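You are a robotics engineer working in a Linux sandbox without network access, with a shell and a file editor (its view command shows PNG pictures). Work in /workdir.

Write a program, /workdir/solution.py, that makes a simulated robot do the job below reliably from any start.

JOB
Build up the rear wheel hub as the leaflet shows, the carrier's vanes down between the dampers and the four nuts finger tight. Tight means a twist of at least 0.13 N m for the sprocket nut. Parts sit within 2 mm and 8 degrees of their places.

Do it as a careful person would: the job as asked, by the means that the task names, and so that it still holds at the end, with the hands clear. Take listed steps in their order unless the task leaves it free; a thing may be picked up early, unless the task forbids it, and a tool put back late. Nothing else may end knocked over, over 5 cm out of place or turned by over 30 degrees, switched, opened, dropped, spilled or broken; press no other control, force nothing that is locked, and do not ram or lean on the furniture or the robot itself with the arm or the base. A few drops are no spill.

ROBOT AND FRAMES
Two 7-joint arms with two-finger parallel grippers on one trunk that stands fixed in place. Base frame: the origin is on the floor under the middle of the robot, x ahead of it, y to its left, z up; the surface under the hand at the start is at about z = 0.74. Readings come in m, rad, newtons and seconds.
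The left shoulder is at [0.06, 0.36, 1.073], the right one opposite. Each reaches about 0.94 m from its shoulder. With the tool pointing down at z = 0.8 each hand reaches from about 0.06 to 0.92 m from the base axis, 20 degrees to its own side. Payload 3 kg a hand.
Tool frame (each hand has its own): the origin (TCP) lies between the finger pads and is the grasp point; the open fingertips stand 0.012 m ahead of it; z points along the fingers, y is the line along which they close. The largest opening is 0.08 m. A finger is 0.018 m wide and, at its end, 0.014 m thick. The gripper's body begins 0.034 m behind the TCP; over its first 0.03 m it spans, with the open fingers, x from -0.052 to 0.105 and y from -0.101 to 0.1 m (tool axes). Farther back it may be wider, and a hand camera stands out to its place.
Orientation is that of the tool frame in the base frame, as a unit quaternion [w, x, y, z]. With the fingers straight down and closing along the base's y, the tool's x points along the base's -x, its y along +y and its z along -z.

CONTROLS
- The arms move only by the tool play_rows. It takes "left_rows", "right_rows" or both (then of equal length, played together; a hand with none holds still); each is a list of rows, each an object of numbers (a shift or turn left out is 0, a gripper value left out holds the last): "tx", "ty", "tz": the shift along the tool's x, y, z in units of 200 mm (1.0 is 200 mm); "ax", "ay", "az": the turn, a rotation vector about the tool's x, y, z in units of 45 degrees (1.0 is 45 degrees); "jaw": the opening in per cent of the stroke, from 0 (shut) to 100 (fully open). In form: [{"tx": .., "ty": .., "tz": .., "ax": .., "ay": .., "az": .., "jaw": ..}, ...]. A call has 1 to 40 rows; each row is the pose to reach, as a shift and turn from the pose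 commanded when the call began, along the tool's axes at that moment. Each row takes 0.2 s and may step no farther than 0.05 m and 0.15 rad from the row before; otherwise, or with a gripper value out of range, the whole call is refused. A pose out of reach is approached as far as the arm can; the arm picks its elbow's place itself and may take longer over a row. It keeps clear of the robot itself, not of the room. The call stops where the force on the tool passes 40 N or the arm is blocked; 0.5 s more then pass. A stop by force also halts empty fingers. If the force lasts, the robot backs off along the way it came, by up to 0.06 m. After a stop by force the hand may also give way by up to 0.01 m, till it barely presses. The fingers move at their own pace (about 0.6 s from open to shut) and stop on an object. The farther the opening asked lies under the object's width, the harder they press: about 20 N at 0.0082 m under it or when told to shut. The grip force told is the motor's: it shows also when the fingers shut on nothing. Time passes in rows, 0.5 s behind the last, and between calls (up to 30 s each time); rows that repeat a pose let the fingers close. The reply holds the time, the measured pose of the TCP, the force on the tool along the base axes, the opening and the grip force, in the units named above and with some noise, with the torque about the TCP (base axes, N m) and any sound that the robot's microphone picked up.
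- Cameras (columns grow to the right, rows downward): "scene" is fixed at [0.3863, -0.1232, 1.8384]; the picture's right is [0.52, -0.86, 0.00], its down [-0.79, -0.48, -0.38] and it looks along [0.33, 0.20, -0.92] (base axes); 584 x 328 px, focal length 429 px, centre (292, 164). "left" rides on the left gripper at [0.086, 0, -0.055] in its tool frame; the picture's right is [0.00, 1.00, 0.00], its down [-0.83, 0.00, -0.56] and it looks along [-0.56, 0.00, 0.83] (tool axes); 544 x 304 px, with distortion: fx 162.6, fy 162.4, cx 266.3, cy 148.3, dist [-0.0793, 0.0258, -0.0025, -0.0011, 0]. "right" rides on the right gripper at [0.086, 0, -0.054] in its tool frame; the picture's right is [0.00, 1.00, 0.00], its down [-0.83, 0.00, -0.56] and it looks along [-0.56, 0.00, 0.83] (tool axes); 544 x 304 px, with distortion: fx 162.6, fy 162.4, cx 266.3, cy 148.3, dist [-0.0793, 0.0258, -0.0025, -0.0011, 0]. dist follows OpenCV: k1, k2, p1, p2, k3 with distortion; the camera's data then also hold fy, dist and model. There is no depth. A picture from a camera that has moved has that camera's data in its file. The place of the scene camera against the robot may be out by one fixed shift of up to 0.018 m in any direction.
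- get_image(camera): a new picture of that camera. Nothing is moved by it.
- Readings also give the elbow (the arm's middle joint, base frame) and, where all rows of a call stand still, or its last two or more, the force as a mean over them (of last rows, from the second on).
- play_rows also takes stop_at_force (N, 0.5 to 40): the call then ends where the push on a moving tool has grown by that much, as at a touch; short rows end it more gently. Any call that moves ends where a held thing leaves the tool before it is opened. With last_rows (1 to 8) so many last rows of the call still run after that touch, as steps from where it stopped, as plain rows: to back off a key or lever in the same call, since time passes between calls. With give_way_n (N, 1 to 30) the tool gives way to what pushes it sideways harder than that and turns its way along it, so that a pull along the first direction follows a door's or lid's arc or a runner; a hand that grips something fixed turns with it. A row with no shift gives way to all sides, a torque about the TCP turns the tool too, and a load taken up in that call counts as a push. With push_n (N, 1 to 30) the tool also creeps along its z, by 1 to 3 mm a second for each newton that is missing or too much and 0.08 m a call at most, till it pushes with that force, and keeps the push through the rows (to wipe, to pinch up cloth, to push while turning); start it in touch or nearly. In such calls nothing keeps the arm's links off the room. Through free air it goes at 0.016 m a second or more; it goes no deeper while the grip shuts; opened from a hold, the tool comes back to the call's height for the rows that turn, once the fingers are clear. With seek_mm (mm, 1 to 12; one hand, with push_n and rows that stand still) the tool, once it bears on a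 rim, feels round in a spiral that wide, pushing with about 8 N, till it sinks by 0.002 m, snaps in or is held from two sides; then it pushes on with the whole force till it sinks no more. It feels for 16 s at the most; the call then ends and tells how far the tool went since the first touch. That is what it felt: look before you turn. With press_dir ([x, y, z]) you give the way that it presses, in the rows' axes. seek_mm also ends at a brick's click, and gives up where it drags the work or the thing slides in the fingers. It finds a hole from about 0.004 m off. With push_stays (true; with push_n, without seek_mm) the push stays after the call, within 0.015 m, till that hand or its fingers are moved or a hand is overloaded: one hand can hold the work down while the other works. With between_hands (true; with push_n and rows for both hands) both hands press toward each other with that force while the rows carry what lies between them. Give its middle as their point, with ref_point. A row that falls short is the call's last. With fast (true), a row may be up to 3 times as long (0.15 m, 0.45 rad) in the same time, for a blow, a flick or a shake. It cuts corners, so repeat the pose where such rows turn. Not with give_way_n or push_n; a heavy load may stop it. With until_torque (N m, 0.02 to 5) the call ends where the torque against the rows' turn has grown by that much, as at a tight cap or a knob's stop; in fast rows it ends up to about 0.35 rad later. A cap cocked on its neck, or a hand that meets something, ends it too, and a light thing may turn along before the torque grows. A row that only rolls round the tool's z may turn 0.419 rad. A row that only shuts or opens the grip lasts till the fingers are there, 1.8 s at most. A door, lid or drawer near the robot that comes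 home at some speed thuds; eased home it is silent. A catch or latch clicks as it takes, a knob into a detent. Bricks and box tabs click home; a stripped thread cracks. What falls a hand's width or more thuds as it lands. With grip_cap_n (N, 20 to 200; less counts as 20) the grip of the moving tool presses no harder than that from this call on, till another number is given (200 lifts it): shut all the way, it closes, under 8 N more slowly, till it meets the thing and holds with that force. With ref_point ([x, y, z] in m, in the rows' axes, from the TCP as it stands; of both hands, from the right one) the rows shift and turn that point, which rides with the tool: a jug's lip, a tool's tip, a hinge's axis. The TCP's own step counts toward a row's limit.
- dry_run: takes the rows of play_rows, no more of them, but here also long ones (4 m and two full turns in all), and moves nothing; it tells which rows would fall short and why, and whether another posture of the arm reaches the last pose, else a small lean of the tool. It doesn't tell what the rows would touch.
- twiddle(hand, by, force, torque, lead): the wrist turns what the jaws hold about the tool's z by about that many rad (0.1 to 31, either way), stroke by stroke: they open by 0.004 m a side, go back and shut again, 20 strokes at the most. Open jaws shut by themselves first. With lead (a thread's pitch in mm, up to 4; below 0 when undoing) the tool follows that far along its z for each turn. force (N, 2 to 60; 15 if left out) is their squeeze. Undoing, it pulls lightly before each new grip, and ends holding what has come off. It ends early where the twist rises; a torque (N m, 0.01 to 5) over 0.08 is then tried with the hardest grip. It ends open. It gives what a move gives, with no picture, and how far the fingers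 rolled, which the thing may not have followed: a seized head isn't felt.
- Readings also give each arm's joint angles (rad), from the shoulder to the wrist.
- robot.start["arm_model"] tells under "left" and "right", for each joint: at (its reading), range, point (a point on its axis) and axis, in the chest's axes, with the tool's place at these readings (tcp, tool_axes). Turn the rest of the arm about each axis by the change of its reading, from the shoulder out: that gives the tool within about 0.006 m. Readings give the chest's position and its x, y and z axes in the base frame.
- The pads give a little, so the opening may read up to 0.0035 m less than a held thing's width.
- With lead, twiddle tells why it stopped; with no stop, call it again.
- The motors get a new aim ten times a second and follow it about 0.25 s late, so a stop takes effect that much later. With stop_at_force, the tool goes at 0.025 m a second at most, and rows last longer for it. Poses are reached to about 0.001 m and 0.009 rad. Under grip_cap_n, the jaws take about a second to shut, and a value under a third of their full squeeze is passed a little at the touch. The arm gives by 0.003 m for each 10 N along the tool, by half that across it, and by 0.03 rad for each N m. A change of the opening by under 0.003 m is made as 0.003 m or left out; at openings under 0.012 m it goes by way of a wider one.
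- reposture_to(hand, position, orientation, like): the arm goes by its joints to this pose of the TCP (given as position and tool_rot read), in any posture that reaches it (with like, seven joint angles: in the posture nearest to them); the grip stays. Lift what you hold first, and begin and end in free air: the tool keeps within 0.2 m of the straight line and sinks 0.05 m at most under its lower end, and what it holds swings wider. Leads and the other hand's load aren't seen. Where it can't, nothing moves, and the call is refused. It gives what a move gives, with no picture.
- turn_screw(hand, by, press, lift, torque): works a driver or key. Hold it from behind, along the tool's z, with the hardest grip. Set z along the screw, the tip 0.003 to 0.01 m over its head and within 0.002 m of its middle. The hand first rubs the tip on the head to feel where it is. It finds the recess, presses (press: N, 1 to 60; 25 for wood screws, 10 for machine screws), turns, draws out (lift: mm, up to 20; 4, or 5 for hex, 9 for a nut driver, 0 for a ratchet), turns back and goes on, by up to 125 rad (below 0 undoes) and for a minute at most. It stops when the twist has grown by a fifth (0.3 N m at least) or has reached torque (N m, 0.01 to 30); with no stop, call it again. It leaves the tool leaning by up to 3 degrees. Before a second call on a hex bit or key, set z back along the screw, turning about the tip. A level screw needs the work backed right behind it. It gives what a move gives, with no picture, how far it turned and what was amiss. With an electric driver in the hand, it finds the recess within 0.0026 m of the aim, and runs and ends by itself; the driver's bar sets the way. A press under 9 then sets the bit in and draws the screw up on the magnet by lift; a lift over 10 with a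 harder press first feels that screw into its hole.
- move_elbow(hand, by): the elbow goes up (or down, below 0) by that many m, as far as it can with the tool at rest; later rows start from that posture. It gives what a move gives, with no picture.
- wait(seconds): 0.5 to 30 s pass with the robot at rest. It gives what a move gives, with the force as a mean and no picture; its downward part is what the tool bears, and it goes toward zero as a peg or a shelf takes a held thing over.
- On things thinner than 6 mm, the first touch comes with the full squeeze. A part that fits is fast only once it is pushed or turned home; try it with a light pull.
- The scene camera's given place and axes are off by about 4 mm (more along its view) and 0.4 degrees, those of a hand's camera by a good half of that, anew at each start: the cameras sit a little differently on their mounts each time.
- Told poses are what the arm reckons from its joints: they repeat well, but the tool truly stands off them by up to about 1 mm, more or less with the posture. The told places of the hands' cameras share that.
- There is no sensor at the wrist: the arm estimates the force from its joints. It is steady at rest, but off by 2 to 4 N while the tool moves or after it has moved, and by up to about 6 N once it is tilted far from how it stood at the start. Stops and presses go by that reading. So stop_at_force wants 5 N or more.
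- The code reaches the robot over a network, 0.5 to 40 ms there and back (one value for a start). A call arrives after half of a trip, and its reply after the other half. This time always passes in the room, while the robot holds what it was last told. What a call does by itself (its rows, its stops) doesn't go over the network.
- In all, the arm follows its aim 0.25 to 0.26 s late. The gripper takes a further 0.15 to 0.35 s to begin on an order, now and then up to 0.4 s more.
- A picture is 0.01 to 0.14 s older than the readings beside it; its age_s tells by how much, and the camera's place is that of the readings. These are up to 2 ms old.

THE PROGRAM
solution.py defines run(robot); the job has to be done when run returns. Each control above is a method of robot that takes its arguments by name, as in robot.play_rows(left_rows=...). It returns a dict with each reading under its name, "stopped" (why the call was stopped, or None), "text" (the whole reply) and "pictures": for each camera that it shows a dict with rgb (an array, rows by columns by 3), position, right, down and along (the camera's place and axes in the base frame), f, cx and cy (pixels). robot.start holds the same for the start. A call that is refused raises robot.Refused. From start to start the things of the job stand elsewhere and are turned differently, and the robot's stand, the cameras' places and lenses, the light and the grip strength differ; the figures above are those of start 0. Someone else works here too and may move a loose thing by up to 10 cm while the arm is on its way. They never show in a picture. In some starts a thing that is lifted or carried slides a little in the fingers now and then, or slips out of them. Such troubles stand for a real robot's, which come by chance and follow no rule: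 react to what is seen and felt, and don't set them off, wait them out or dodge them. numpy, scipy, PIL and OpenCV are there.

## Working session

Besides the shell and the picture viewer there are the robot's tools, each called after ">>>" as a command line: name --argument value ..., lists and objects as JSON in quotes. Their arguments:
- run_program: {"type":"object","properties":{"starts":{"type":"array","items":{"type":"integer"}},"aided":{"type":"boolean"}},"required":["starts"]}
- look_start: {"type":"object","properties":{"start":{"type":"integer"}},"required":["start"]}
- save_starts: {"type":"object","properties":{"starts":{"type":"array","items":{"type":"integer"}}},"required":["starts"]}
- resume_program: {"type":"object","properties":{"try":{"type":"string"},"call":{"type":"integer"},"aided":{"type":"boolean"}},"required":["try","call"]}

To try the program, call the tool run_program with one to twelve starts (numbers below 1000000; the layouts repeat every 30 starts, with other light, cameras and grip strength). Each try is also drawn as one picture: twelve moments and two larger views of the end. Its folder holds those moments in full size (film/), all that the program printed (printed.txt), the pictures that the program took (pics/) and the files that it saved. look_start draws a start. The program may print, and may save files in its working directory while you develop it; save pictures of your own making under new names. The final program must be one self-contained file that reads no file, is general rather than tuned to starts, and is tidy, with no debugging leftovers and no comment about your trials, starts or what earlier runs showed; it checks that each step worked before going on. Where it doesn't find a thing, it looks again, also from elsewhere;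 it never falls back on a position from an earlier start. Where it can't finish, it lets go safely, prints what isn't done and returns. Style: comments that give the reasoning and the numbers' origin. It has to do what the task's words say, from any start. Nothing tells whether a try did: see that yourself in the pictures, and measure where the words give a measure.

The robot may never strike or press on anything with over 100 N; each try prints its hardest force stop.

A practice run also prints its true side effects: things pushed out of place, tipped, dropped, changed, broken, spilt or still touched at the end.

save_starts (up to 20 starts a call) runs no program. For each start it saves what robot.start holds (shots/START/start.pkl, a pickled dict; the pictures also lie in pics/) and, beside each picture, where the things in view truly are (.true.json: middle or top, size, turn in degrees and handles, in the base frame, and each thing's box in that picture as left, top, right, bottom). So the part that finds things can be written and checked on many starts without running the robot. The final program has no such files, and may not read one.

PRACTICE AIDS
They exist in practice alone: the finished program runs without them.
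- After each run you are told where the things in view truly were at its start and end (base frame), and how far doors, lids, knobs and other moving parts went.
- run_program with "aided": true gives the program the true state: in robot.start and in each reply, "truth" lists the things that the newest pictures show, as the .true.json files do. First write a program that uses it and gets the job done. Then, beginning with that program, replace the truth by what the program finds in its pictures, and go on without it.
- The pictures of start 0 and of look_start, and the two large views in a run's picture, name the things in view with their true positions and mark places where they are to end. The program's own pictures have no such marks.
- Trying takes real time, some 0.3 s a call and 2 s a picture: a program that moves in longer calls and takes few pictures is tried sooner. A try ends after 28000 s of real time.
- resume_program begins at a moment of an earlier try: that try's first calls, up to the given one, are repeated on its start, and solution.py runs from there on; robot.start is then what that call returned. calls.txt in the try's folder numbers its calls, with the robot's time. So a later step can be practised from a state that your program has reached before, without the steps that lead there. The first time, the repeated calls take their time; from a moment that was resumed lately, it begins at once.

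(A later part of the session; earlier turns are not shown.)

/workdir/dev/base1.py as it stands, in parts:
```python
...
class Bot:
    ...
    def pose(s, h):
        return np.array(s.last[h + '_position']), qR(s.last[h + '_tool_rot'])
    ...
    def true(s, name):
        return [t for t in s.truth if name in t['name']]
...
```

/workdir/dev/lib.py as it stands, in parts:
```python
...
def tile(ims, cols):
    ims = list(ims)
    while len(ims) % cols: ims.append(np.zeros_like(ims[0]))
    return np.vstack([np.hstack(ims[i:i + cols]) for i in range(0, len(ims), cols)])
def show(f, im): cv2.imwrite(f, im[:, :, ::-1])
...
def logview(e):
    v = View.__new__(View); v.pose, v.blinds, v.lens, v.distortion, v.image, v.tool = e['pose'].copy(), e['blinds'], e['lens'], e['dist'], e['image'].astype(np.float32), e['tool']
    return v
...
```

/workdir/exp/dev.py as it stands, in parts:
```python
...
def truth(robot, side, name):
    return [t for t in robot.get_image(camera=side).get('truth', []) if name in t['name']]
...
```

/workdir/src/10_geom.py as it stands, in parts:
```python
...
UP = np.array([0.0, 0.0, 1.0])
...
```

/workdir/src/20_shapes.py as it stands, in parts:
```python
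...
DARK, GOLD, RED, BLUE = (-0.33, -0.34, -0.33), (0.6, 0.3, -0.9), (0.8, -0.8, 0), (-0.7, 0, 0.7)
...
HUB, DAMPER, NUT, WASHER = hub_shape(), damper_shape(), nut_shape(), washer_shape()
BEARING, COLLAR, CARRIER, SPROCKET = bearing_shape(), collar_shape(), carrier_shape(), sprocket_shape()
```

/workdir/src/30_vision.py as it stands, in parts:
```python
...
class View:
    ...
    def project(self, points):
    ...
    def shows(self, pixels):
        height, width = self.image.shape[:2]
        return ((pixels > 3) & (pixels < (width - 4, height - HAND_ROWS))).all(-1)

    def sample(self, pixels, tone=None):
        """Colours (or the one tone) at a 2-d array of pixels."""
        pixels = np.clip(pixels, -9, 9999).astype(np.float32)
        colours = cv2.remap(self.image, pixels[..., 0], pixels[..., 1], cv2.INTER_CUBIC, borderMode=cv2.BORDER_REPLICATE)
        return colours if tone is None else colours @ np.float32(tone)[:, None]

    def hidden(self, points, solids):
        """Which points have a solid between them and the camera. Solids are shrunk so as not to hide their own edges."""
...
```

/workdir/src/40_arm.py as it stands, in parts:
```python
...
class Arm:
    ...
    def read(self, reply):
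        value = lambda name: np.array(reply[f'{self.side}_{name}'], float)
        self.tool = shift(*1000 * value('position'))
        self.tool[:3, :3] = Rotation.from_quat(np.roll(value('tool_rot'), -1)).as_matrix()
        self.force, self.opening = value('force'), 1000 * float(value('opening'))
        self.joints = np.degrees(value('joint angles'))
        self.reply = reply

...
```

```bash
cd /workdir; cat exp/e7.py exp/e9.py; ls exp runs; ls shots/0; python -c "
import json,glob
for f in sorted(glob.glob('shots/0/pics/*.true.json')): print(f); print(open(f).read()[:2500])
"
```

```text
def body_(robot):
    L, R = arms(robot)
    R.go(tool_at((600, -300, 950), 0))
    car = upright((680.3, 62.5, L.hub[2, 3] + 16.5), 0.8)
    spr = car @ shift(z=6)
    for k, (y, h) in enumerate(((254, 7), (314, 7), (374, 5), (434, 8.5))):
        L.go(tool_at((800, y, 880), 0))
        print('stretch', L.stretch(tool_at((824.5, y, 760), 0)), L.stretch(tool_at((864.5, y, 810), 0)))
        held = xpick(L, WASHER, upright((824.5, y, 754.5), 0), tool_at((0, 0, h), 0), 22, high=40, margin=8)
        L.rise(110)
        xheld(L, WASHER, held)
        def over(z): return upright((spr @ turn(z=90 * k) @ shift(54.1, 0, z))[:3, 3], 0) @ shift(z=h) @ DOWN
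        L.go(over(60), rest=2)
        spr = xsee(L, SPROCKET, spr, CARRIER.solids_at(car)[1:], slack=(3, 3, 1, 0.3, 0.3, 2))
        spr = upright(spr[:3, 3], yaw_of(spr))
        L.go(over(15.7 + 2.5 + 3), pace=10); L.home_in(over(15.7 + 2.5 + 3))
        v = L.look('above')
        print('spr', fmt(refine(SPROCKET, spr, [v], (3, 3, 1, 0.3, 0.3, 2), CARRIER.solids_at(car)[1:])[0]))
        s = L.go(over(9), pace=2, stop_at_force=6)
        L.look('down')
        if s:
            L.press(10, 1.0, seek_mm=3)
            print(L.reply['text'])
            L.look('seek')
        L.set_jaw(32); L.rise(30, jaw=32); L.look('after'); L.rise(30)
    print(truth(robot, 'left', 'washer'))
def nuts(robot):
    print([(t['name'][9:], t['centre'], t['yaw']) for t in truth(robot, 'left', 'sprocket') if t['centre'][2] > 0.825])
def spin(a, angle, sink, step=23.5, rest=0, **o):
    n = math.ceil(abs(angle) / step)
    return a.play([a.aim @ shift(z=sink * min(i, n) / n) @ turn(z=angle * min(i, n) / n) for i in range(1, n + 1 + rest)], **o)
def body_(robot):
    L, R = arms(robot)
    car = upright((679.0, 62.1, L.hub[2, 3] + 16.5), 0.0)
    spr = car @ shift(z=6)
    L.rise(50)
    for k, (x, y) in enumerate(((769.4, 332),)):
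        L.go(tool_at((x, y, 900), 0))
        h = 3.5
        held = xpick(L, NUT, upright((x, y, 755), 0), tool_at((0, 0, h), 0), 17, turns=range(-30, 30, 5), high=40, margin=8)
        L.rise(115)
        def over(z, yaw=21): return upright((spr @ turn(z=90 * k) @ shift(54.1, 0, z))[:3, 3], yaw) @ shift(z=h) @ DOWN
        L.go(over(60), rest=2)
        spr = xsee(L, SPROCKET, spr, CARRIER.solids_at(car)[1:], slack=(3, 3, 0.3, 0.3, 0.3, 2))
        spr = upright(spr[:3, 3], yaw_of(spr))
        L.go(over(15.7 + 11 + 3), pace=10)
        s = L.go(over(18), pace=1.5, stop_at_force=6)
        print('nut top over sprocket', L.tool[2, 3] - h - spr[2, 3], L.roll(L.tool))
        L.go(over(22.5), free=False)
        z = 23.5
        for i in range(14):
            spin(L, 180, 0.75); z = max(z - 0.75, 13.5)
            print(i, np.round(L.joints))
            if i in (0, 1, 10, 11, 12, 13): nuts(robot)
            L.set_jaw(25)
            spin(L, -180, 0)
            L.correct_aim(); L.go(over(z), rest=0)
            L.set_jaw(0)
        for rep in range(2):
            L.set_jaw(26); v = L.look()
            T, q = refine(NUT, search(NUT, spr @ shift(54.1, 0, 13.4), [v], 1.5, range(-30, 30, 5)), [v], (1, 1, 1, .3, .3, 5)); print('nut', fmt(T), q); nuts(robot)
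            L.go(over(13.5, 21 + wrapped(yaw_of(T) - 21, 60))); L.set_jaw(0); L.play([L.aim] * 2)
            for i in range(8):
                spin(L, 4, 0, rest=2)
                if i in (1, 3, 7): nuts(robot)
                if rep == 1 and i == 2: L.set_jaw(26); L.play([L.aim] * 2); L.set_jaw(0); L.play([L.aim] * 2)
            L.set_jaw(26); L.play([L.aim] * 2); nuts(robot)
exp:
dev.py
e1.py
e10.py
e11.py
e2.py
e3.py
e4.py
e5.py
e6.py
e7.py
e8.py
e9.py

runs:
002_start1
004_start0
005_start0
006_start0
007_start0
008_start0
009_start0
010_start0
011_start0
012_start0
013_start0
014_start0
015_start0
016_start0
017_start0
018_start0
019_start0
020_start0
021_start0
022_start0
022_start11
022_start13
022_start2
022_start20
022_start22
022_start25
022_start27
022_start3
022_start5
022_start6
022_start8
pics
start.pkl
shots/0/pics/000_left.true.json
{"time_s": 0.0, "things": [{"name": "rear wheel hub", "centre": [0.833, 0.059, 0.803], "size": [0.16, 0.16, 0.126], "yaw": -89.0, "tilt": 0, "foot_top_z": [0.74, 0.866], "box": [147, 172, 203, 220]}, {"name": "wheel bearing", "centre": [0.635, -0.308, 0.751], "size": [0.035, 0.035, 0.014], "yaw": -4.0, "tilt": 0, "foot_top_z": [0.744, 0.758], "box": [28, 140, 50, 151]}, {"name": "rubber damper", "centre": [0.627, 0.447, 0.756], "size": [0.028, 0.039, 0.024], "yaw": 0.0, "tilt": 0, "foot_top_z": [0.744, 0.768], "box": [278, 139, 291, 151]}, {"name": "rubber damper", "centre": [0.627, 0.379, 0.756], "size": [0.028, 0.039, 0.024], "yaw": -6.0, "tilt": 0, "foot_top_z": [0.744, 0.768], "box": [254, 139, 267, 152]}, {"name": "rubber damper", "centre": [0.627, 0.311, 0.756], "size": [0.028, 0.039, 0.024], "yaw": 7.0, "tilt": 0, "foot_top_z": [0.744, 0.768], "box": [231, 139, 246, 152]}, {"name": "rubber damper", "centre": [0.627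, 0.243, 0.756], "size": [0.028, 0.039, 0.024], "yaw": -2.0, "tilt": 0, "foot_top_z": [0.744, 0.768], "box": [208, 139, 222, 151]}, {"name": "rubber damper", "centre": [0.695, 0.447, 0.756], "size": [0.028, 0.039, 0.024], "yaw": 0.0, "tilt": 0, "foot_top_z": [0.744, 0.768], "box": [276, 157, 289, 169]}, {"name": "rubber damper", "centre": [0.695, 0.379, 0.756], "size": [0.028, 0.039, 0.024], "yaw": -6.0, "tilt": 0, "foot_top_z": [0.744, 0.768], "box": [255, 157, 267, 169]}, {"name": "rubber damper", "centre": [0.695, 0.311, 0.756], "size": [0.028, 0.039, 0.024], "yaw": 7.0, "tilt": 0, "foot_top_z": [0.744, 0.768], "box": [235, 157, 247, 169]}, {"name": "rubber damper", "centre": [0.695, 0.243, 0.756], "size": [0.028, 0.039, 0.024], "yaw": -2.0, "tilt": 0, "foot_top_z": [0.744, 0.768], "box": [212, 157, 226, 169]}, {"name": "sprocket carrier", "centre": [0.676, -0.152, 0.767], "size": [0.134, 0.134, 0.046], "yaw": -90.0, "tilt": 0, "foot_top_z": [0.744, 0.79], "box": [68, 140, 120, 178]}, {"name": "gold sprocket", "centre": [0.805, -0.284, 0.767], "size": [0.169, 0.169, 0.006], "yaw": -90.0, "tilt": 0, "foot_top_z": [0.764, 0.77], "box": [50, 169, 108, 202]}, {"name": "steel washer", "centre": [0.825, 0.435, 0.753], "size": [0.022, 0.022, 0.003], "yaw": -90.0, "tilt": 0, "foot_top_z": [0.752, 0.755]}, {"name": "steel washer", "centre": [0.825, 0.375, 0.753], "size": [0.022, 0.022, 0.003], "yaw": -90.0, "tilt": 0, "foot_top_z": [0.752, 0.755]}, {"name": "steel washer", "centre": [0.825, 0.315, 0.753], "size": [0.022, 0.022, 0.003], "yaw": -9
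shots/0/pics/000_right.true.json
{"time_s": 0.0, "things": [{"name": "rear wheel hub", "centre": [0.833, 0.059, 0.803], "size": [0.16, 0.16, 0.126], "yaw": -89.0, "tilt": 0, "foot_top_z": [0.74, 0.866], "box": [287, 128, 341, 176]}, {"name": "wheel bearing", "centre": [0.635, -0.308, 0.751], "size": [0.035, 0.035, 0.014], "yaw": -4.0, "tilt": 0, "foot_top_z": [0.744, 0.758], "box": [181, 84, 195, 98]}, {"name": "rubber damper", "centre": [0.627, 0.447, 0.756], "size": [0.028, 0.039, 0.024], "yaw": 0.0, "tilt": 0, "foot_top_z": [0.744, 0.768], "box": [448, 83, 474, 97]}, {"name": "rubber damper", "centre": [0.627, 0.379, 0.756], "size": [0.028, 0.039, 0.024], "yaw": -6.0, "tilt": 0, "foot_top_z": [0.744, 0.768], "box": [425, 84, 448, 97]}, {"name": "rubber damper", "centre": [0.627, 0.311, 0.756], "size": [0.028, 0.039, 0.024], "yaw": 7.0, "tilt": 0, "foot_top_z": [0.744, 0.768], "box": [403, 83, 422, 97]}, {"name": "rubber damper", "centre": [0.627, 0.243, 0.756], "size": [0.028, 0.039, 0.024], "yaw": -2.0, "tilt": 0, "foot_top_z": [0.744, 0.768], "box": [379, 83, 398, 96]}, {"name": "rubber damper", "centre": [0.695, 0.447, 0.756], "size": [0.028, 0.039, 0.024], "yaw": 0.0, "tilt": 0, "foot_top_z": [0.744, 0.768], "box": [433, 108, 455, 119]}, {"name": "rubber damper", "centre": [0.695, 0.379, 0.756], "size": [0.028, 0.039, 0.024], "yaw": -6.0, "tilt": 0, "foot_top_z": [0.744, 0.768], "box": [413, 107, 433, 120]}, {"name": "rubber damper", "centre": [0.695, 0.311, 0.756], "size": [0.028, 0.039, 0.024], "yaw": 7.0, "tilt": 0, "foot_top_z": [0.744, 0.768], "box": [393, 107, 410, 120]}, {"name": "rubber damper", "centre": [0.695, 0.243, 0.756], "size": [0.028, 0.039, 0.024], "yaw": -2.0, "tilt": 0, "foot_top_z": [0.744, 0.768], "box": [371, 107, 388, 119]}, {"name": "sprocket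 carrier", "centre": [0.676, -0.152, 0.767], "size": [0.134, 0.134, 0.046], "yaw": -90.0, "tilt": 0, "foot_top_z": [0.744, 0.79], "box": [221, 81, 270, 130]}, {"name": "gold sprocket", "centre": [0.805, -0.284, 0.767], "size": [0.169, 0.169, 0.006], "yaw": -90.0, "tilt": 0, "foot_top_z": [0.764, 0.77], "box": [181, 121, 234, 167]}, {"name": "steel washer", "centre": [0.825, 0.435, 0.753], "size": [0.022, 0.022, 0.003], "yaw": -90.0, "tilt": 0, "foot_top_z": [0.752, 0.755]}, {"name": "steel washer", "centre": [0.825, 0.375, 0.753], "size": [0.022, 0.022, 0.003], "yaw": -90.0, "tilt": 0, "foot_top_z": [0.752, 0.755]}, {"name": "steel washer", "centre": [0.825, 0.315, 0.753], "size": [0.022, 0.022, 0.003], "yaw": -90.0, "t
shots/0/pics/000_scene.true.json
{"time_s": 0.0, "things": [{"name": "rear wheel hub", "centre": [0.833, 0.059, 0.803], "size": [0.16, 0.16, 0.126], "yaw": -89.0, "tilt": 0, "foot_top_z": [0.74, 0.866], "box": [280, 122, 341, 174]}, {"name": "wheel bearing", "centre": [0.635, -0.308, 0.751], "size": [0.035, 0.035, 0.014], "yaw": -4.0, "tilt": 0, "foot_top_z": [0.744, 0.758], "box": [401, 285, 416, 300]}, {"name": "rubber damper", "centre": [0.627, 0.447, 0.756], "size": [0.028, 0.039, 0.024], "yaw": 0.0, "tilt": 0, "foot_top_z": [0.744, 0.768], "box": [155, 139, 171, 154]}, {"name": "rubber damper", "centre": [0.627, 0.379, 0.756], "size": [0.028, 0.039, 0.024], "yaw": -6.0, "tilt": 0, "foot_top_z": [0.744, 0.768], "box": [175, 150, 191, 166]}, {"name": "rubber damper", "centre": [0.627, 0.311, 0.756], "size": [0.028, 0.039, 0.024], "yaw": 7.0, "tilt": 0, "foot_top_z": [0.744, 0.768], "box": [195, 163, 211, 178]}, {"name": "rubber damper", "centre": [0.627, 0.243, 0.756], "size": [0.028, 0.039, 0.024], "yaw": -2.0, "tilt": 0, "foot_top_z": [0.744, 0.768],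 "box": [216, 175, 231, 190]}, {"name": "rubber damper", "centre": [0.695, 0.447, 0.756], "size": [0.028, 0.039, 0.024], "yaw": 0.0, "tilt": 0, "foot_top_z": [0.744, 0.768], "box": [170, 120, 186, 135]}, {"name": "rubber damper", "centre": [0.695, 0.379, 0.756], "size": [0.028, 0.039, 0.024], "yaw": -6.0, "tilt": 0, "foot_top_z": [0.744, 0.768], "box": [190, 131, 205, 147]}, {"name": "rubber damper", "centre": [0.695, 0.311, 0.756], "size": [0.028, 0.039, 0.024], "yaw": 7.0, "tilt": 0, "foot_top_z": [0.744, 0.768], "box": [210, 143, 225, 158]}, {"name": "rubber damper", "centre": [0.695, 0.243, 0.756], "size": [0.028, 0.039, 0.024], "yaw": -2.0, "tilt": 0, "foot_top_z": [0.744, 0.768], "box": [230, 155, 245, 170]}, {"name": "sprocket carrier", "centre": [0.676, -0.152, 0.767], "size": [0.134, 0.134, 0.046], "yaw": -90.0, "tilt": 0, "foot_top_z": [0.744, 0.79]}, {"name": "gold sprocket", "centre": [0.805, -0.284, 0.767], "size": [0.169, 0.169, 0.006], "yaw": -90.0, "tilt": 0, "foot_top_z": [0.764, 0.77], "box": [415, 196, 464, 261]}, {"name": "steel washer", "centre": [0.825, 0.435, 0.753], "size": [0.022, 0.022, 0.003], "yaw": -90.0, "tilt": 0, "foot_top_z": [0.752, 0.755], "box": [203, 94, 211, 101]}, {"name": "steel washer", "centre": [0.825, 0.375, 0.753], "size": [0.022, 0.022, 0.003], "yaw": -90.0, "tilt": 0, "foot_top_z": [0.752, 0.755], "box": [220, 103, 228, 110]}, {"name": "steel washer", "centre": [0.825, 0.315, 0.753], "size": 
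```

View /workdir/start0/pics/000_scene.png

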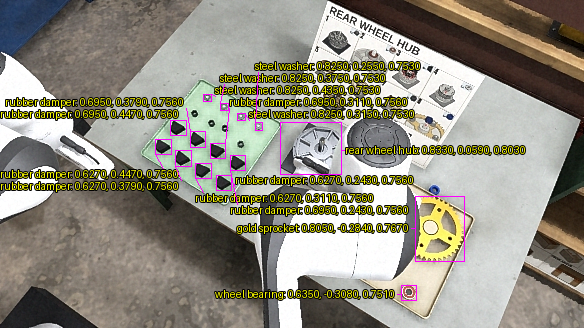

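```bash
cd /workdir; nproc; cat > dev/surv.py <<'EOF'
exec(open('/workdir/dev/lib.py').read())
STARTS = [0,2,3,5,6,8,11,13,20,22,25,27]
NAMES = dict(hub='wheel hub', damper='damper', nut='nut', washer='washer', bearing='bearing', collar='collar', carrier='carrier', sprocket='gold sprocket')
def load(n):
    log = pickle.load(open('/workdir/runs/022_start%d/log.pkl' % n, 'rb'))
    T = pickle.load(open('/workdir/runs/022_start%d/truth.pkl' % n, 'rb'))
    things = {}
    for t in T:
        for x in t or []:
            things[(x['name'], tuple(x['centre']))] = x
    return [logview(e) for e in log], list(things.values())
def true_of(things, name):
    return [np.array([t['centre'][0]*1000, t['centre'][1]*1000, t['foot_top_z'][1]*1000, t['yaw']]) for t in things if NAMES[name] in t['name']]
if __name__ == '__main__' and len(sys.argv) > 1 and sys.argv[1] == 'list':
    for n in STARTS:
        V, th = load(n)
        print(n, {k: len(true_of(th, k)) for k in NAMES}, set(t['name'] for t in th) if n == 0 else '')
EOF
python dev/surv.py list; cat dev/mont.py
```

```text
2
0 {'hub': 1, 'damper': 8, 'nut': 0, 'washer': 4, 'bearing': 1, 'collar': 0, 'carrier': 1, 'sprocket': 1} {'rear wheel hub', 'wheel bearing', 'sprocket carrier', 'steel washer', 'rubber damper', 'gold sprocket'}
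2 {'hub': 1, 'damper': 8, 'nut': 0, 'washer': 4, 'bearing': 1, 'collar': 0, 'carrier': 1, 'sprocket': 1} 
3 {'hub': 1, 'damper': 8, 'nut': 0, 'washer': 4, 'bearing': 1, 'collar': 0, 'carrier': 1, 'sprocket': 1} 
5 {'hub': 1, 'damper': 8, 'nut': 0, 'washer': 4, 'bearing': 1, 'collar': 0, 'carrier': 1, 'sprocket': 1} 
6 {'hub': 1, 'damper': 8, 'nut': 0, 'washer': 4, 'bearing': 1, 'collar': 0, 'carrier': 1, 'sprocket': 1} 
8 {'hub': 1, 'damper': 8, 'nut': 0, 'washer': 4, 'bearing': 1, 'collar': 0, 'carrier': 1, 'sprocket': 1} 
11 {'hub': 1, 'damper': 8, 'nut': 0, 'washer': 4, 'bearing': 1, 'collar': 0, 'carrier': 1, 'sprocket': 1} 
13 {'hub': 1, 'damper': 8, 'nut': 0, 'washer': 4, 'bearing': 1, 'collar': 0, 'carrier': 1, 'sprocket': 1} 
20 {'hub': 1, 'damper': 8, 'nut': 0, 'washer': 4, 'bearing': 1, 'collar': 0, 'carrier': 1, 'sprocket': 1} 
22 {'hub': 1, 'damper': 8, 'nut': 0, 'washer': 4, 'bearing': 1, 'collar': 1, 'carrier': 1, 'sprocket': 1} 
25 {'hub': 1, 'damper': 8, 'nut': 0, 'washer': 4, 'bearing': 1, 'collar': 0, 'carrier': 1, 'sprocket': 1} 
27 {'hub': 1, 'damper': 8, 'nut': 0, 'washer': 4, 'bearing': 1, 'collar': 0, 'carrier': 1, 'sprocket': 1} 
import sys,cv2,numpy as np
# usage: mont.py out cols scale rot files...
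out,cols,scale,rot=sys.argv[1],int(sys.argv[2]),float(sys.argv[3]),int(sys.argv[4])
ims=[]
for f in sys.argv[5:]:
    im=cv2.imread(f)
    if rot and 'scene' not in f: im=im[::-1,::-1]
    im=cv2.resize(im,(int(544*scale),int(304*scale)),interpolation=cv2.INTER_CUBIC)
    cv2.putText(im,f.split('/')[-1],(4,14),0,0.5,(0,255,255),1)
    ims.append(im)
while len(ims)%cols: ims.append(np.zeros_like(ims[0]))
cv2.imwrite(out,np.vstack([np.hstack(ims[i:i+cols]) for i in range(0,len(ims),cols)]))
```

```bash
cd /workdir; cat > dev/t8.py <<'EOF'
exec(open('/workdir/dev/surv.py').read())
ims=[]
for n,ks in ((20,(0,1)),(6,(5,6)),(0,(1,6))):
    V,th=load(n)
    for k in ks: ims.append(cv2.resize(V[k].image[::-1,::-1].astype(np.uint8),None,fx=1.5,fy=1.5,interpolation=cv2.INTER_CUBIC))
show('tmp/a.png',tile(ims,2))
EOF
python dev/t8.py
```

```text
(no output)
```

View /workdir/tmp/a.png

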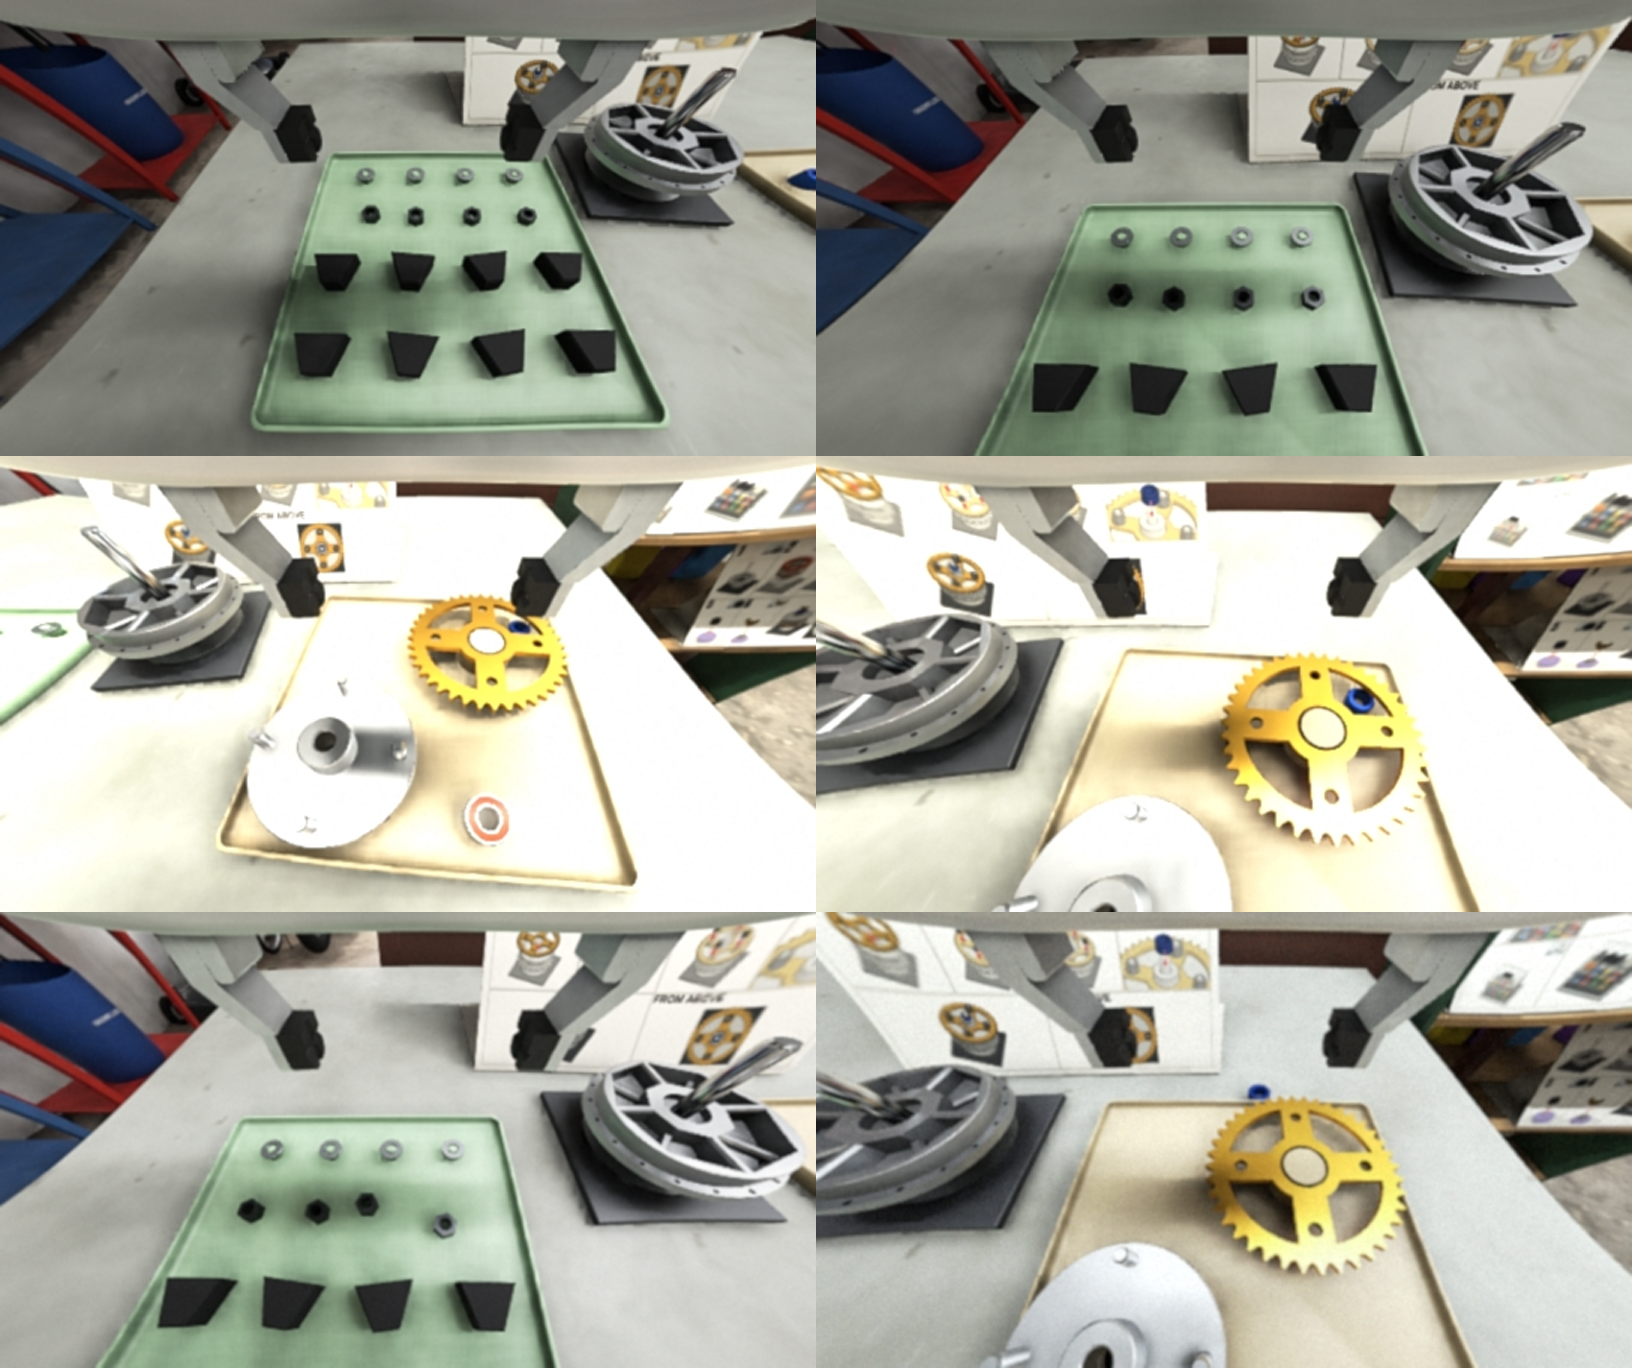

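```bash
cd /workdir; cat > dev/det.py <<'EOF'
exec(open('/workdir/dev/surv.py').read())
import time
MARKS = dict(hub=(0, None, (66.5, 17.5), 1.5), damper=(-12, DARK, (17,), 3.5), nut=(-5, DARK, (10,), 1.5), washer=(0, None, (10.7, 5.45), 0.8),
             bearing=(0, RED, (14.8, -9.95), 1.0), collar=(-5, BLUE, (13.5,), 2.0), carrier=(0, None, (66.1,), 1.5), sprocket=(0, GOLD, (-20.4, 80), 2.5))
SH = dict(hub=HUB, damper=DAMPER, nut=NUT, washer=WASHER, bearing=BEARING, collar=COLLAR, carrier=CARRIER, sprocket=SPROCKET)
TOP = dict(hub=807, damper=768, nut=755, washer=754.5, bearing=758, collar=758, carrier=768.3, sprocket=770)
def sightings(name, view, top, pitch=1.25):
    level, tone, radii, blur = MARKS[name]
    grid = np.stack(np.meshgrid(np.arange(480, 1030, pitch), view.pose[1, 3] + np.arange(-330, 330, pitch), [top + level], indexing='ij'), -1)[:, :, 0]
    pixels = view.project(grid)
    flat = view.sample(pixels, tone)
    shown = view.shows(pixels) & ~view.hidden(grid.reshape(-1, 3), ()).reshape(grid.shape[:2])
    gx, gy = np.gradient(flat, axis=(0, 1))
    g = gx + 1j * gy
    power = 2 if tone is None else 1
    field = (g ** power).mean(-1) / ((abs(g) ** power).mean(-1) + 4.0 ** power) * shown
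    half = int((max(map(abs, radii)) + 3 * blur) / pitch)
    steps = np.arange(-half, half + 1) * pitch
    at = steps[:, None] + 1j * steps
    kernel = sum(np.exp(-0.5 * ((abs(at) - abs(r)) / blur) ** 2) * (-np.sign(r) * np.exp(1j * np.angle(at))) ** power / abs(r) for r in radii)
    kernel /= abs(kernel).sum()
    score = cv2.filter2D(field.real.astype(np.float32), -1, kernel.real.astype(np.float32), borderType=cv2.BORDER_CONSTANT) + cv2.filter2D(field.imag.astype(np.float32), -1, kernel.imag.astype(np.float32), borderType=cv2.BORDER_CONSTANT)
    peaks = (score == cv2.dilate(score, np.ones((13, 13)))) & (score > 0.08) & (grid[..., 0] > 550) & (grid[..., 0] < 960)
    order = np.argsort(-score[peaks])
    return grid[peaks][order] - level * UP, score[peaks][order]
if sys.argv[1] == 'rank':
    for name in sys.argv[2:]:
        for n in STARTS:
            V, th = load(n)
            tr = true_of(th, name)
            for k in ((0, 1, 2) if name in ('damper', 'nut', 'washer') else (3, 4) if name == 'hub' else (5, 6)):
                t0 = time.time(); P, S = sightings(name, V[k], TOP[name]); dt = time.time() - t0
                def tag(p):
                    d = min([np.linalg.norm(p[:2] - t[:2]) for t in tr] + [99])
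                    return '(%.0f)' % d if d < 15 else '-'
                print(name, n, k, ' '.join('%.2f%s' % (s, tag(p)) for p, s in list(zip(P, S))[:{'damper': 11, 'nut': 8, 'washer': 9}.get(name, 4)]), '%.2fs' % dt)
EOF
python dev/det.py rank damper washer | cut -c1-150
```

```text
damper 0 0 0.47(4) 0.45(8) 0.44- 0.43(3) 0.43- 0.43(3) 0.42(3) 0.42- 0.42- 0.41(2) 0.40- 0.39s
damper 0 1 0.52- 0.51- 0.49- 0.47(2) 0.46- 0.45(3) 0.45- 0.43- 0.40- 0.40(1) 0.39- 0.25s
damper 0 2 0.48(14) 0.45(9) 0.44(3) 0.43(11) 0.39- 0.39- 0.34- 0.33- 0.33- 0.32- 0.32- 0.27s
damper 2 0 0.45(11) 0.41- 0.41- 0.40(3) 0.40(3) 0.40- 0.39- 0.38- 0.38(5) 0.36(3) 0.36- 0.59s
damper 2 1 0.45- 0.43- 0.43- 0.43- 0.42- 0.42(6) 0.41(2) 0.40- 0.39- 0.38- 0.37(3) 0.31s
damper 2 2 0.42(11) 0.41(11) 0.38(1) 0.38- 0.36- 0.34- 0.33- 0.33- 0.33- 0.33- 0.33- 0.45s
damper 3 0 0.44- 0.41- 0.41- 0.41(6) 0.40(10) 0.39(8) 0.38- 0.37- 0.35- 0.35- 0.34- 0.29s
damper 3 1 0.48- 0.47- 0.47- 0.42- 0.41- 0.41- 0.41- 0.39- 0.39(4) 0.38(10) 0.38- 0.32s
damper 3 2 0.45- 0.44(8) 0.43(13) 0.40(14) 0.37- 0.36- 0.33- 0.32- 0.30- 0.27- 0.27- 0.40s
damper 5 0 0.45(1) 0.44(2) 0.42- 0.42- 0.42- 0.41(3) 0.41(5) 0.40- 0.39(12) 0.39(7) 0.39(3) 0.33s
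damper 5 1 0.50- 0.48- 0.47- 0.44(2) 0.44- 0.43(2) 0.40- 0.38- 0.38- 0.37- 0.37- 0.30s
damper 5 2 0.49(15) 0.44(3) 0.44(2) 0.43(10) 0.43- 0.40- 0.38- 0.38- 0.33- 0.33- 0.33- 0.28s
damper 6 0 0.43(0) 0.42(15) 0.40(3) 0.39(4) 0.39- 0.38- 0.38- 0.37- 0.37(4) 0.35(7) 0.34(5) 0.34s
damper 6 1 0.47- 0.43- 0.43- 0.42(1) 0.42- 0.42- 0.41- 0.39(3) 0.38- 0.37- 0.36(3) 0.29s
damper 6 2 0.44- 0.43(10) 0.42- 0.42(2) 0.41(14) 0.35- 0.34- 0.33- 0.30- 0.30- 0.30- 0.35s
damper 8 0 0.51(2) 0.48(10) 0.47(1) 0.46- 0.46(14) 0.46(1) 0.46(2) 0.45- 0.45- 0.44- 0.43(3) 0.27s
damper 8 1 0.54- 0.52- 0.51- 0.49(3) 0.49- 0.48- 0.45(0) 0.44- 0.43(1) 0.42- 0.42- 0.25s
damper 8 2 0.53(14) 0.52(2) 0.48(5) 0.47- 0.45(12) 0.43- 0.40- 0.38- 0.37- 0.37- 0.37- 0.31s
damper 11 0 0.52- 0.45(3) 0.42(5) 0.42(8) 0.39(11) 0.37(2) 0.37(3) 0.36- 0.34(6) 0.34- 0.33- 0.29s
damper 11 1 0.48- 0.44- 0.44- 0.43(5) 0.42- 0.42- 0.39- 0.39- 0.38(2) 0.37- 0.35- 0.41s
damper 11 2 0.45- 0.44(8) 0.43- 0.41- 0.40(15) 0.39(3) 0.33- 0.32- 0.31- 0.31- 0.28- 0.35s
damper 13 0 0.43- 0.42(12) 0.41(4) 0.41- 0.41- 0.40- 0.40(14) 0.39(2) 0.39- 0.38(4) 0.38- 0.31s
damper 13 1 0.43- 0.43- 0.41- 0.40- 0.39- 0.38- 0.38- 0.36(3) 0.36- 0.36- 0.36- 0.28s
damper 13 2 0.44- 0.44(4) 0.44(6) 0.43- 0.43- 0.43- 0.43- 0.42- 0.42- 0.40(15) 0.40- 0.29s
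damper 20 0 0.49- 0.45(6) 0.44- 0.43- 0.42(8) 0.41(10) 0.41- 0.40- 0.39(7) 0.38- 0.38- 0.30s
damper 20 1 0.46- 0.45- 0.44(5) 0.43- 0.43- 0.43- 0.40(13) 0.40- 0.40- 0.39- 0.38(4) 0.28s
damper 20 2 0.49- 0.45(7) 0.44- 0.43- 0.40- 0.37- 0.37- 0.35- 0.35- 0.35- 0.34- 0.24s
damper 22 0 0.46- 0.42(6) 0.41- 0.40- 0.40(3) 0.39(5) 0.37- 0.37- 0.37- 0.37- 0.35- 0.45s
damper 22 1 0.46- 0.44- 0.43(4) 0.41- 0.41- 0.40- 0.40(7) 0.37- 0.35- 0.33- 0.33- 0.33s
damper 22 2 0.49- 0.46- 0.40- 0.38(10) 0.38- 0.38(3) 0.35- 0.34- 0.34- 0.32- 0.31- 0.31s
damper 25 0 0.44(12) 0.44(6) 0.44- 0.43- 0.42(5) 0.41(6) 0.41- 0.41- 0.40- 0.40- 0.40- 0.27s
damper 25 1 0.49- 0.48- 0.48- 0.47- 0.44(5) 0.43- 0.43- 0.42- 0.42(5) 0.40- 0.39- 0.28s
damper 25 2 0.49- 0.44(6) 0.44(12) 0.43(14) 0.38- 0.37- 0.37- 0.37- 0.36- 0.35- 0.34- 0.26s
damper 27 0 0.43- 0.43- 0.42- 0.41- 0.40(4) 0.40(2) 0.39(2) 0.39- 0.38(5) 0.38(1) 0.36- 0.29s
damper 27 1 0.48- 0.48- 0.48- 0.45- 0.45- 0.44(3) 0.39- 0.39- 0.38(4) 0.37- 0.37(3) 0.26s
damper 27 2 0.49(15) 0.45(9) 0.41- 0.40(1) 0.40- 0.37- 0.35- 0.34- 0.34- 0.33- 0.32- 0.27s
washer 0 0 0.78- 0.76- 0.74- 0.65- 0.58(2) 0.57- 0.55(4) 0.52(4) 0.51(3) 0.33s
washer 0 1 0.72- 0.70- 0.69- 0.68(2) 0.59- 0.59(2) 0.56(3) 0.55(3) 0.48- 0.30s
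washer 0 2 0.75- 0.73- 0.68- 0.60- 0.58(3) 0.57(4) 0.55(3) 0.55(4) 0.44(13) 0.29s
washer 2 0 0.76- 0.72- 0.67(4) 0.63- 0.62- 0.58(4) 0.58(3) 0.52- 0.49(5) 0.29s
washer 2 1 0.70- 0.67(3) 0.64(3) 0.60- 0.59(4) 0.59(4) 0.54- 0.48- 0.43- 0.27s
washer 2 2 0.69- 0.69- 0.68- 0.67- 0.64(4) 0.60(4) 0.60(3) 0.56(4) 0.44(14) 0.35s
washer 3 0 0.75- 0.74- 0.68- 0.64(3) 0.63- 0.61(5) 0.60(3) 0.50(5) 0.39- 0.26s
washer 3 1 0.74- 0.69- 0.66(2) 0.66(1) 0.62(3) 0.54- 0.53(3) 0.53- 0.42- 0.26s
washer 3 2 0.69- 0.63- 0.60- 0.59- 0.58(2) 0.56(3) 0.52(3) 0.50- 0.49(4) 0.26s
washer 5 0 0.71- 0.68- 0.68- 0.61- 0.61(5) 0.58(5) 0.53- 0.51(4) 0.50(14) 0.37s
washer 5 1 0.75- 0.70(4) 0.63- 0.58(4) 0.55(3) 0.53- 0.52(4) 0.50- 0.50- 0.29s
washer 5 2 0.67- 0.66- 0.63- 0.57(2) 0.56- 0.56(2) 0.56(2) 0.55(3) 0.42(14) 0.30s
washer 6 0 0.67- 0.67- 0.62- 0.62- 0.60(6) 0.59(5) 0.58(6) 0.50(5) 0.49- 0.33s
washer 6 1 0.75(6) 0.73- 0.61(7) 0.60(7) 0.58- 0.55(4) 0.54- 0.47- 0.44- 0.30s
washer 6 2 0.65- 0.64- 0.64(3) 0.64(4) 0.59- 0.57- 0.56(2) 0.54(2) 0.42- 0.39s
washer 8 0 0.75- 0.74- 0.71(1) 0.71- 0.68- 0.66(2) 0.61(2) 0.51- 0.51(13) 0.63s
washer 8 1 0.77(2) 0.76- 0.73- 0.72(2) 0.67- 0.58(3) 0.53(3) 0.53- 0.50- 0.34s
washer 8 2 0.73- 0.72- 0.69- 0.69- 0.63(3) 0.62(2) 0.56(3) 0.53(5) 0.50(13) 0.27s
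washer 11 0 0.68- 0.65- 0.62- 0.62- 0.58(6) 0.56(8) 0.54(7) 0.49(5) 0.42- 0.36s
washer 11 1 0.68(6) 0.61(4) 0.60- 0.55(6) 0.54- 0.52(1) 0.49- 0.47- 0.42- 0.26s
washer 11 2 0.71- 0.68- 0.64- 0.63(5) 0.61- 0.58(5) 0.57(4) 0.52(6) 0.42- 0.25s
washer 13 0 0.75- 0.69- 0.69(1) 0.65- 0.64- 0.61(1) 0.57(1) 0.56(2) 0.43- 0.28s
washer 13 1 0.71(1) 0.67(1) 0.66(2) 0.64- 0.58(3) 0.57- 0.47- 0.45- 0.43- 0.35s
washer 13 2 0.68(3) 0.67- 0.65- 0.64- 0.64- 0.60(0) 0.59(1) 0.58(2) 0.43- 0.34s
washer 20 0 0.72- 0.63(2) 0.59- 0.58- 0.56(2) 0.56- 0.54(1) 0.54(2) 0.40(14) 0.31s
washer 20 1 0.72- 0.67(2) 0.67- 0.63(2) 0.59- 0.56(2) 0.55(2) 0.50- 0.47- 0.24s
washer 20 2 0.68- 0.67- 0.66- 0.66- 0.61(4) 0.61(3) 0.60(3) 0.58(4) 0.47- 0.26s
washer 22 0 0.69- 0.69- 0.68- 0.64- 0.54(1) 0.54(2) 0.53(2) 0.51(1) 0.46- 0.33s
washer 22 1 0.72(2) 0.66(1) 0.66- 0.61- 0.58(1) 0.56(3) 0.49- 0.46- 0.45- 0.30s
washer 22 2 0.70- 0.66- 0.64- 0.62(2) 0.57(4) 0.56(3) 0.56(2) 0.55- 0.40- 0.31s
washer 25 0 0.67(7) 0.67- 0.64- 0.64- 0.62(4) 0.61(3) 0.59- 0.57(4) 0.49(14) 0.26s
washer 25 1 0.76- 0.72- 0.71(6) 0.66(5) 0.62(2) 0.58- 0.56(3) 0.50- 0.50- 0.37s
washer 25 2 0.73- 0.72- 0.67(2) 0.67- 0.62(3) 0.60(3) 0.56- 0.54(3) 0.46- 0.31s
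washer 27 0 0.74- 0.71- 0.69(5) 0.65(5) 0.63(4) 0.61(4) 0.60- 0.59- 0.48- 0.34s
washer 27 1 0.75- 0.72(7) 0.68(4) 0.62(5) 0.60(5) 0.48- 0.48- 0.45- 0.43- 0.35s
washer 27 2 0.71- 0.69- 0.68- 0.66(4) 0.66- 0.64(4) 0.60(4) 0.55(4) 0.43(15) 0.35s
```

```bash
cd /workdir; python dev/det.py rank hub carrier sprocket bearing collar | cut -c1-150 | paste - - | cut -c1-150
```

```text
hub 0 3 0.59(3) 0.36- 0.36- 0.25- 0.50s	hub 0 4 0.53(7) 0.40- 0.30- 0.30- 0.40s
hub 2 3 0.54(2) 0.31- 0.30- 0.24- 0.43s	hub 2 4 0.51(4) 0.38- 0.30- 0.29- 0.38s
hub 3 3 0.55(2) 0.29- 0.29- 0.26- 0.30s	hub 3 4 0.56(6) 0.38- 0.28- 0.26- 0.32s
hub 5 3 0.54(3) 0.34- 0.28- 0.25- 0.34s	hub 5 4 0.58(2) 0.44- 0.31- 0.30- 0.30s
hub 6 3 0.49(5) 0.32- 0.29- 0.28- 0.33s	hub 6 4 0.59(1) 0.37- 0.29- 0.29- 0.34s
hub 8 3 0.57(2) 0.33- 0.31- 0.25- 0.35s	hub 8 4 0.54(3) 0.37- 0.30- 0.28- 0.31s
hub 11 3 0.41(6) 0.31- 0.26- 0.25- 0.31s	hub 11 4 0.50(4) 0.38- 0.29- 0.27- 0.35s
hub 13 3 0.54(1) 0.32- 0.30- 0.26- 0.33s	hub 13 4 0.53(2) 0.39- 0.29- 0.27- 0.33s
hub 20 3 0.53(3) 0.30- 0.29- 0.26- 0.58s	hub 20 4 0.47(5) 0.37- 0.26- 0.26- 0.32s
hub 22 3 0.46(2) 0.31- 0.31- 0.24- 0.33s	hub 22 4 0.52(2) 0.37- 0.33- 0.27- 0.36s
hub 25 3 0.58(4) 0.32- 0.32- 0.24- 0.37s	hub 25 4 0.61(1) 0.45- 0.32- 0.30- 0.32s
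hub 27 3 0.56(4) 0.37- 0.26- 0.26- 0.41s	hub 27 4 0.52(0) 0.38- 0.29- 0.26- 0.75s
carrier 0 5 0.48(3) 0.42- 0.30- 0.28- 0.46s	carrier 0 6 0.50- 0.35(3) 0.27- 0.26- 0.43s
carrier 2 5 0.47(1) 0.44- 0.27- 0.26- 0.41s	carrier 2 6 0.50- 0.29(1) 0.22- 0.22- 0.35s
carrier 3 5 0.57(6) 0.44- 0.29- 0.29- 0.44s	carrier 3 6 0.56- 0.29- 0.28(6) 0.25- 0.40s
carrier 5 5 0.61(2) 0.42- 0.27- 0.25- 0.39s	carrier 5 6 0.56- 0.31(2) 0.28- 0.27- 0.35s
carrier 6 5 0.42(3) 0.39- 0.32- 0.28- 0.32s	carrier 6 6 0.52- 0.31(2) 0.30- 0.27- 0.37s
carrier 8 5 0.57(1) 0.44- 0.27- 0.25- 0.42s	carrier 8 6 0.56- 0.31(1) 0.26- 0.24- 0.33s
carrier 11 5 0.51- 0.49(3) 0.25- 0.24- 0.31s	carrier 11 6 0.53- 0.28(3) 0.25- 0.24- 0.36s
carrier 13 5 0.58(3) 0.48- 0.25- 0.23- 0.36s	carrier 13 6 0.55- 0.27(3) 0.23- 0.23- 0.49s
carrier 20 5 0.42(3) 0.39- 0.28- 0.26- 0.43s	carrier 20 6 0.51- 0.27(4) 0.26- 0.25- 0.34s
carrier 22 5 0.58(4) 0.48- 0.27- 0.25- 0.32s	carrier 22 6 0.55- 0.28(4) 0.26- 0.23- 0.35s
carrier 25 5 0.60(1) 0.44- 0.25- 0.24- 0.33s	carrier 25 6 0.55- 0.31(1) 0.24- 0.23- 0.40s
carrier 27 5 0.56(0) 0.47- 0.23- 0.22- 0.53s	carrier 27 6 0.55- 0.29(1) 0.22- 0.21- 0.42s
sprocket 0 5 0.63(4) 0.32- 0.28- 0.27- 0.29s	sprocket 0 6 0.60(3) 0.30- 0.28- 0.27- 0.29s
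sprocket 2 5 0.59(4) 0.30- 0.28- 0.26- 0.31s	sprocket 2 6 0.53(3) 0.29- 0.26- 0.25- 0.29s
sprocket 3 5 0.65(7) 0.32- 0.28- 0.27- 0.29s	sprocket 3 6 0.49(6) 0.30- 0.29- 0.20- 0.26s
sprocket 5 5 0.63(0) 0.31- 0.28- 0.25- 0.33s	sprocket 5 6 0.59(2) 0.31- 0.26- 0.25- 0.30s
sprocket 6 5 0.63(3) 0.31- 0.26- 0.25- 0.30s	sprocket 6 6 0.48(2) 0.36- 0.28- 0.24- 0.29s
sprocket 8 5 0.62(2) 0.31- 0.26- 0.26- 0.48s	sprocket 8 6 0.49(3) 0.30- 0.27- 0.25- 0.40s
sprocket 11 5 0.66(2) 0.32- 0.28- 0.26- 0.30s	sprocket 11 6 0.52(1) 0.32- 0.26- 0.25- 0.66s
sprocket 13 5 0.61(2) 0.29- 0.26- 0.24- 0.61s	sprocket 13 6 0.54(2) 0.28- 0.24- 0.23- 0.64s
sprocket 20 5 0.51(2) 0.29- 0.27- 0.24- 0.48s	sprocket 20 6 0.48(2) 0.30- 0.25- 0.25- 0.45s
sprocket 22 5 0.62(5) 0.30- 0.27- 0.26- 0.29s	sprocket 22 6 0.53(4) 0.30- 0.27- 0.25- 0.30s
sprocket 25 5 0.62(2) 0.29- 0.27- 0.24- 0.25s	sprocket 25 6 0.60(2) 0.31- 0.27- 0.26- 0.29s
sprocket 27 5 0.60(0) 0.28- 0.26- 0.23- 0.38s	sprocket 27 6 0.53(0) 0.28- 0.22- 0.22- 0.29s
bearing 0 5 0.79(1) 0.16- 0.15- 0.15- 0.29s	bearing 0 6 0.18- 0.15- 0.15- 0.14- 0.29s
bearing 2 5 0.82(3) 0.19- 0.17- 0.16- 0.25s	bearing 2 6 0.36(4) 0.18- 0.15- 0.14- 0.26s
bearing 3 5 0.83(6) 0.16- 0.15- 0.15- 0.27s	bearing 3 6 0.18- 0.17- 0.16- 0.15- 0.26s
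bearing 5 5 0.79(1) 0.18- 0.17- 0.14- 0.31s	bearing 5 6 0.14- 0.14- 0.14- 0.13- 0.27s
bearing 6 5 0.72(3) 0.22- 0.21- 0.20- 0.28s	bearing 6 6 0.22- 0.20- 0.20- 0.20- 0.27s
bearing 8 5 0.79(3) 0.18- 0.17- 0.17- 0.27s	bearing 8 6 0.19- 0.19- 0.18- 0.18- 0.27s
bearing 11 5 0.84(1) 0.19- 0.19- 0.18- 0.25s	bearing 11 6 0.17- 0.17- 0.16- 0.16- 0.23s
bearing 13 5 0.79(2) 0.19- 0.18- 0.17- 0.26s	bearing 13 6 0.18- 0.15- 0.15- 0.14- 0.27s
bearing 20 5 0.81(3) 0.20- 0.19- 0.19- 0.30s	bearing 20 6 0.25- 0.22- 0.20- 0.19- 0.37s
bearing 22 5 0.81(4) 0.17- 0.16- 0.16- 0.30s	bearing 22 6 0.19- 0.17- 0.16- 0.16- 0.25s
bearing 25 5 0.77(1) 0.16- 0.15- 0.15- 0.31s	bearing 25 6 0.16- 0.14- 0.13- 0.13- 0.27s
bearing 27 5 0.79(1) 0.19- 0.16- 0.16- 0.29s	bearing 27 6 0.46(2) 0.17- 0.16- 0.15- 0.26s
collar 0 5 0.51- 0.48- 0.44- 0.44- 0.27s	collar 0 6 0.68- 0.44- 0.42- 0.41- 0.25s
collar 2 5 0.66- 0.46- 0.43- 0.42- 0.27s	collar 2 6 0.70- 0.44- 0.43- 0.41- 0.27s
collar 3 5 0.69- 0.49- 0.45- 0.44- 0.23s	collar 3 6 0.73- 0.44- 0.42- 0.42- 0.24s
collar 5 5 0.62- 0.46- 0.45- 0.43- 0.28s	collar 5 6 0.71- 0.44- 0.44- 0.42- 0.25s
collar 6 5 0.52- 0.46- 0.44- 0.42- 0.26s	collar 6 6 0.76- 0.45- 0.43- 0.41- 0.25s
collar 8 5 0.68- 0.50- 0.46- 0.43- 0.27s	collar 8 6 0.74- 0.45- 0.44- 0.44- 0.30s
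collar 11 5 0.49- 0.48- 0.47- 0.44- 0.24s	collar 11 6 0.71- 0.44- 0.44- 0.43- 0.24s
collar 13 5 0.56- 0.44- 0.44- 0.41- 0.27s	collar 13 6 0.70- 0.44- 0.42- 0.42- 0.28s
collar 20 5 0.67- 0.50- 0.46- 0.41- 0.28s	collar 20 6 0.71- 0.46- 0.42- 0.41- 0.24s
collar 22 5 0.67(0) 0.47- 0.43- 0.42- 0.28s	collar 22 6 0.72(2) 0.45- 0.44- 0.44- 0.27s
collar 25 5 0.58- 0.44- 0.44- 0.41- 0.28s	collar 25 6 0.71- 0.44- 0.43- 0.42- 0.24s
collar 27 5 0.50- 0.45- 0.44- 0.39- 0.34s	collar 27 6 0.69- 0.45- 0.41- 0.41- 0.25s
```

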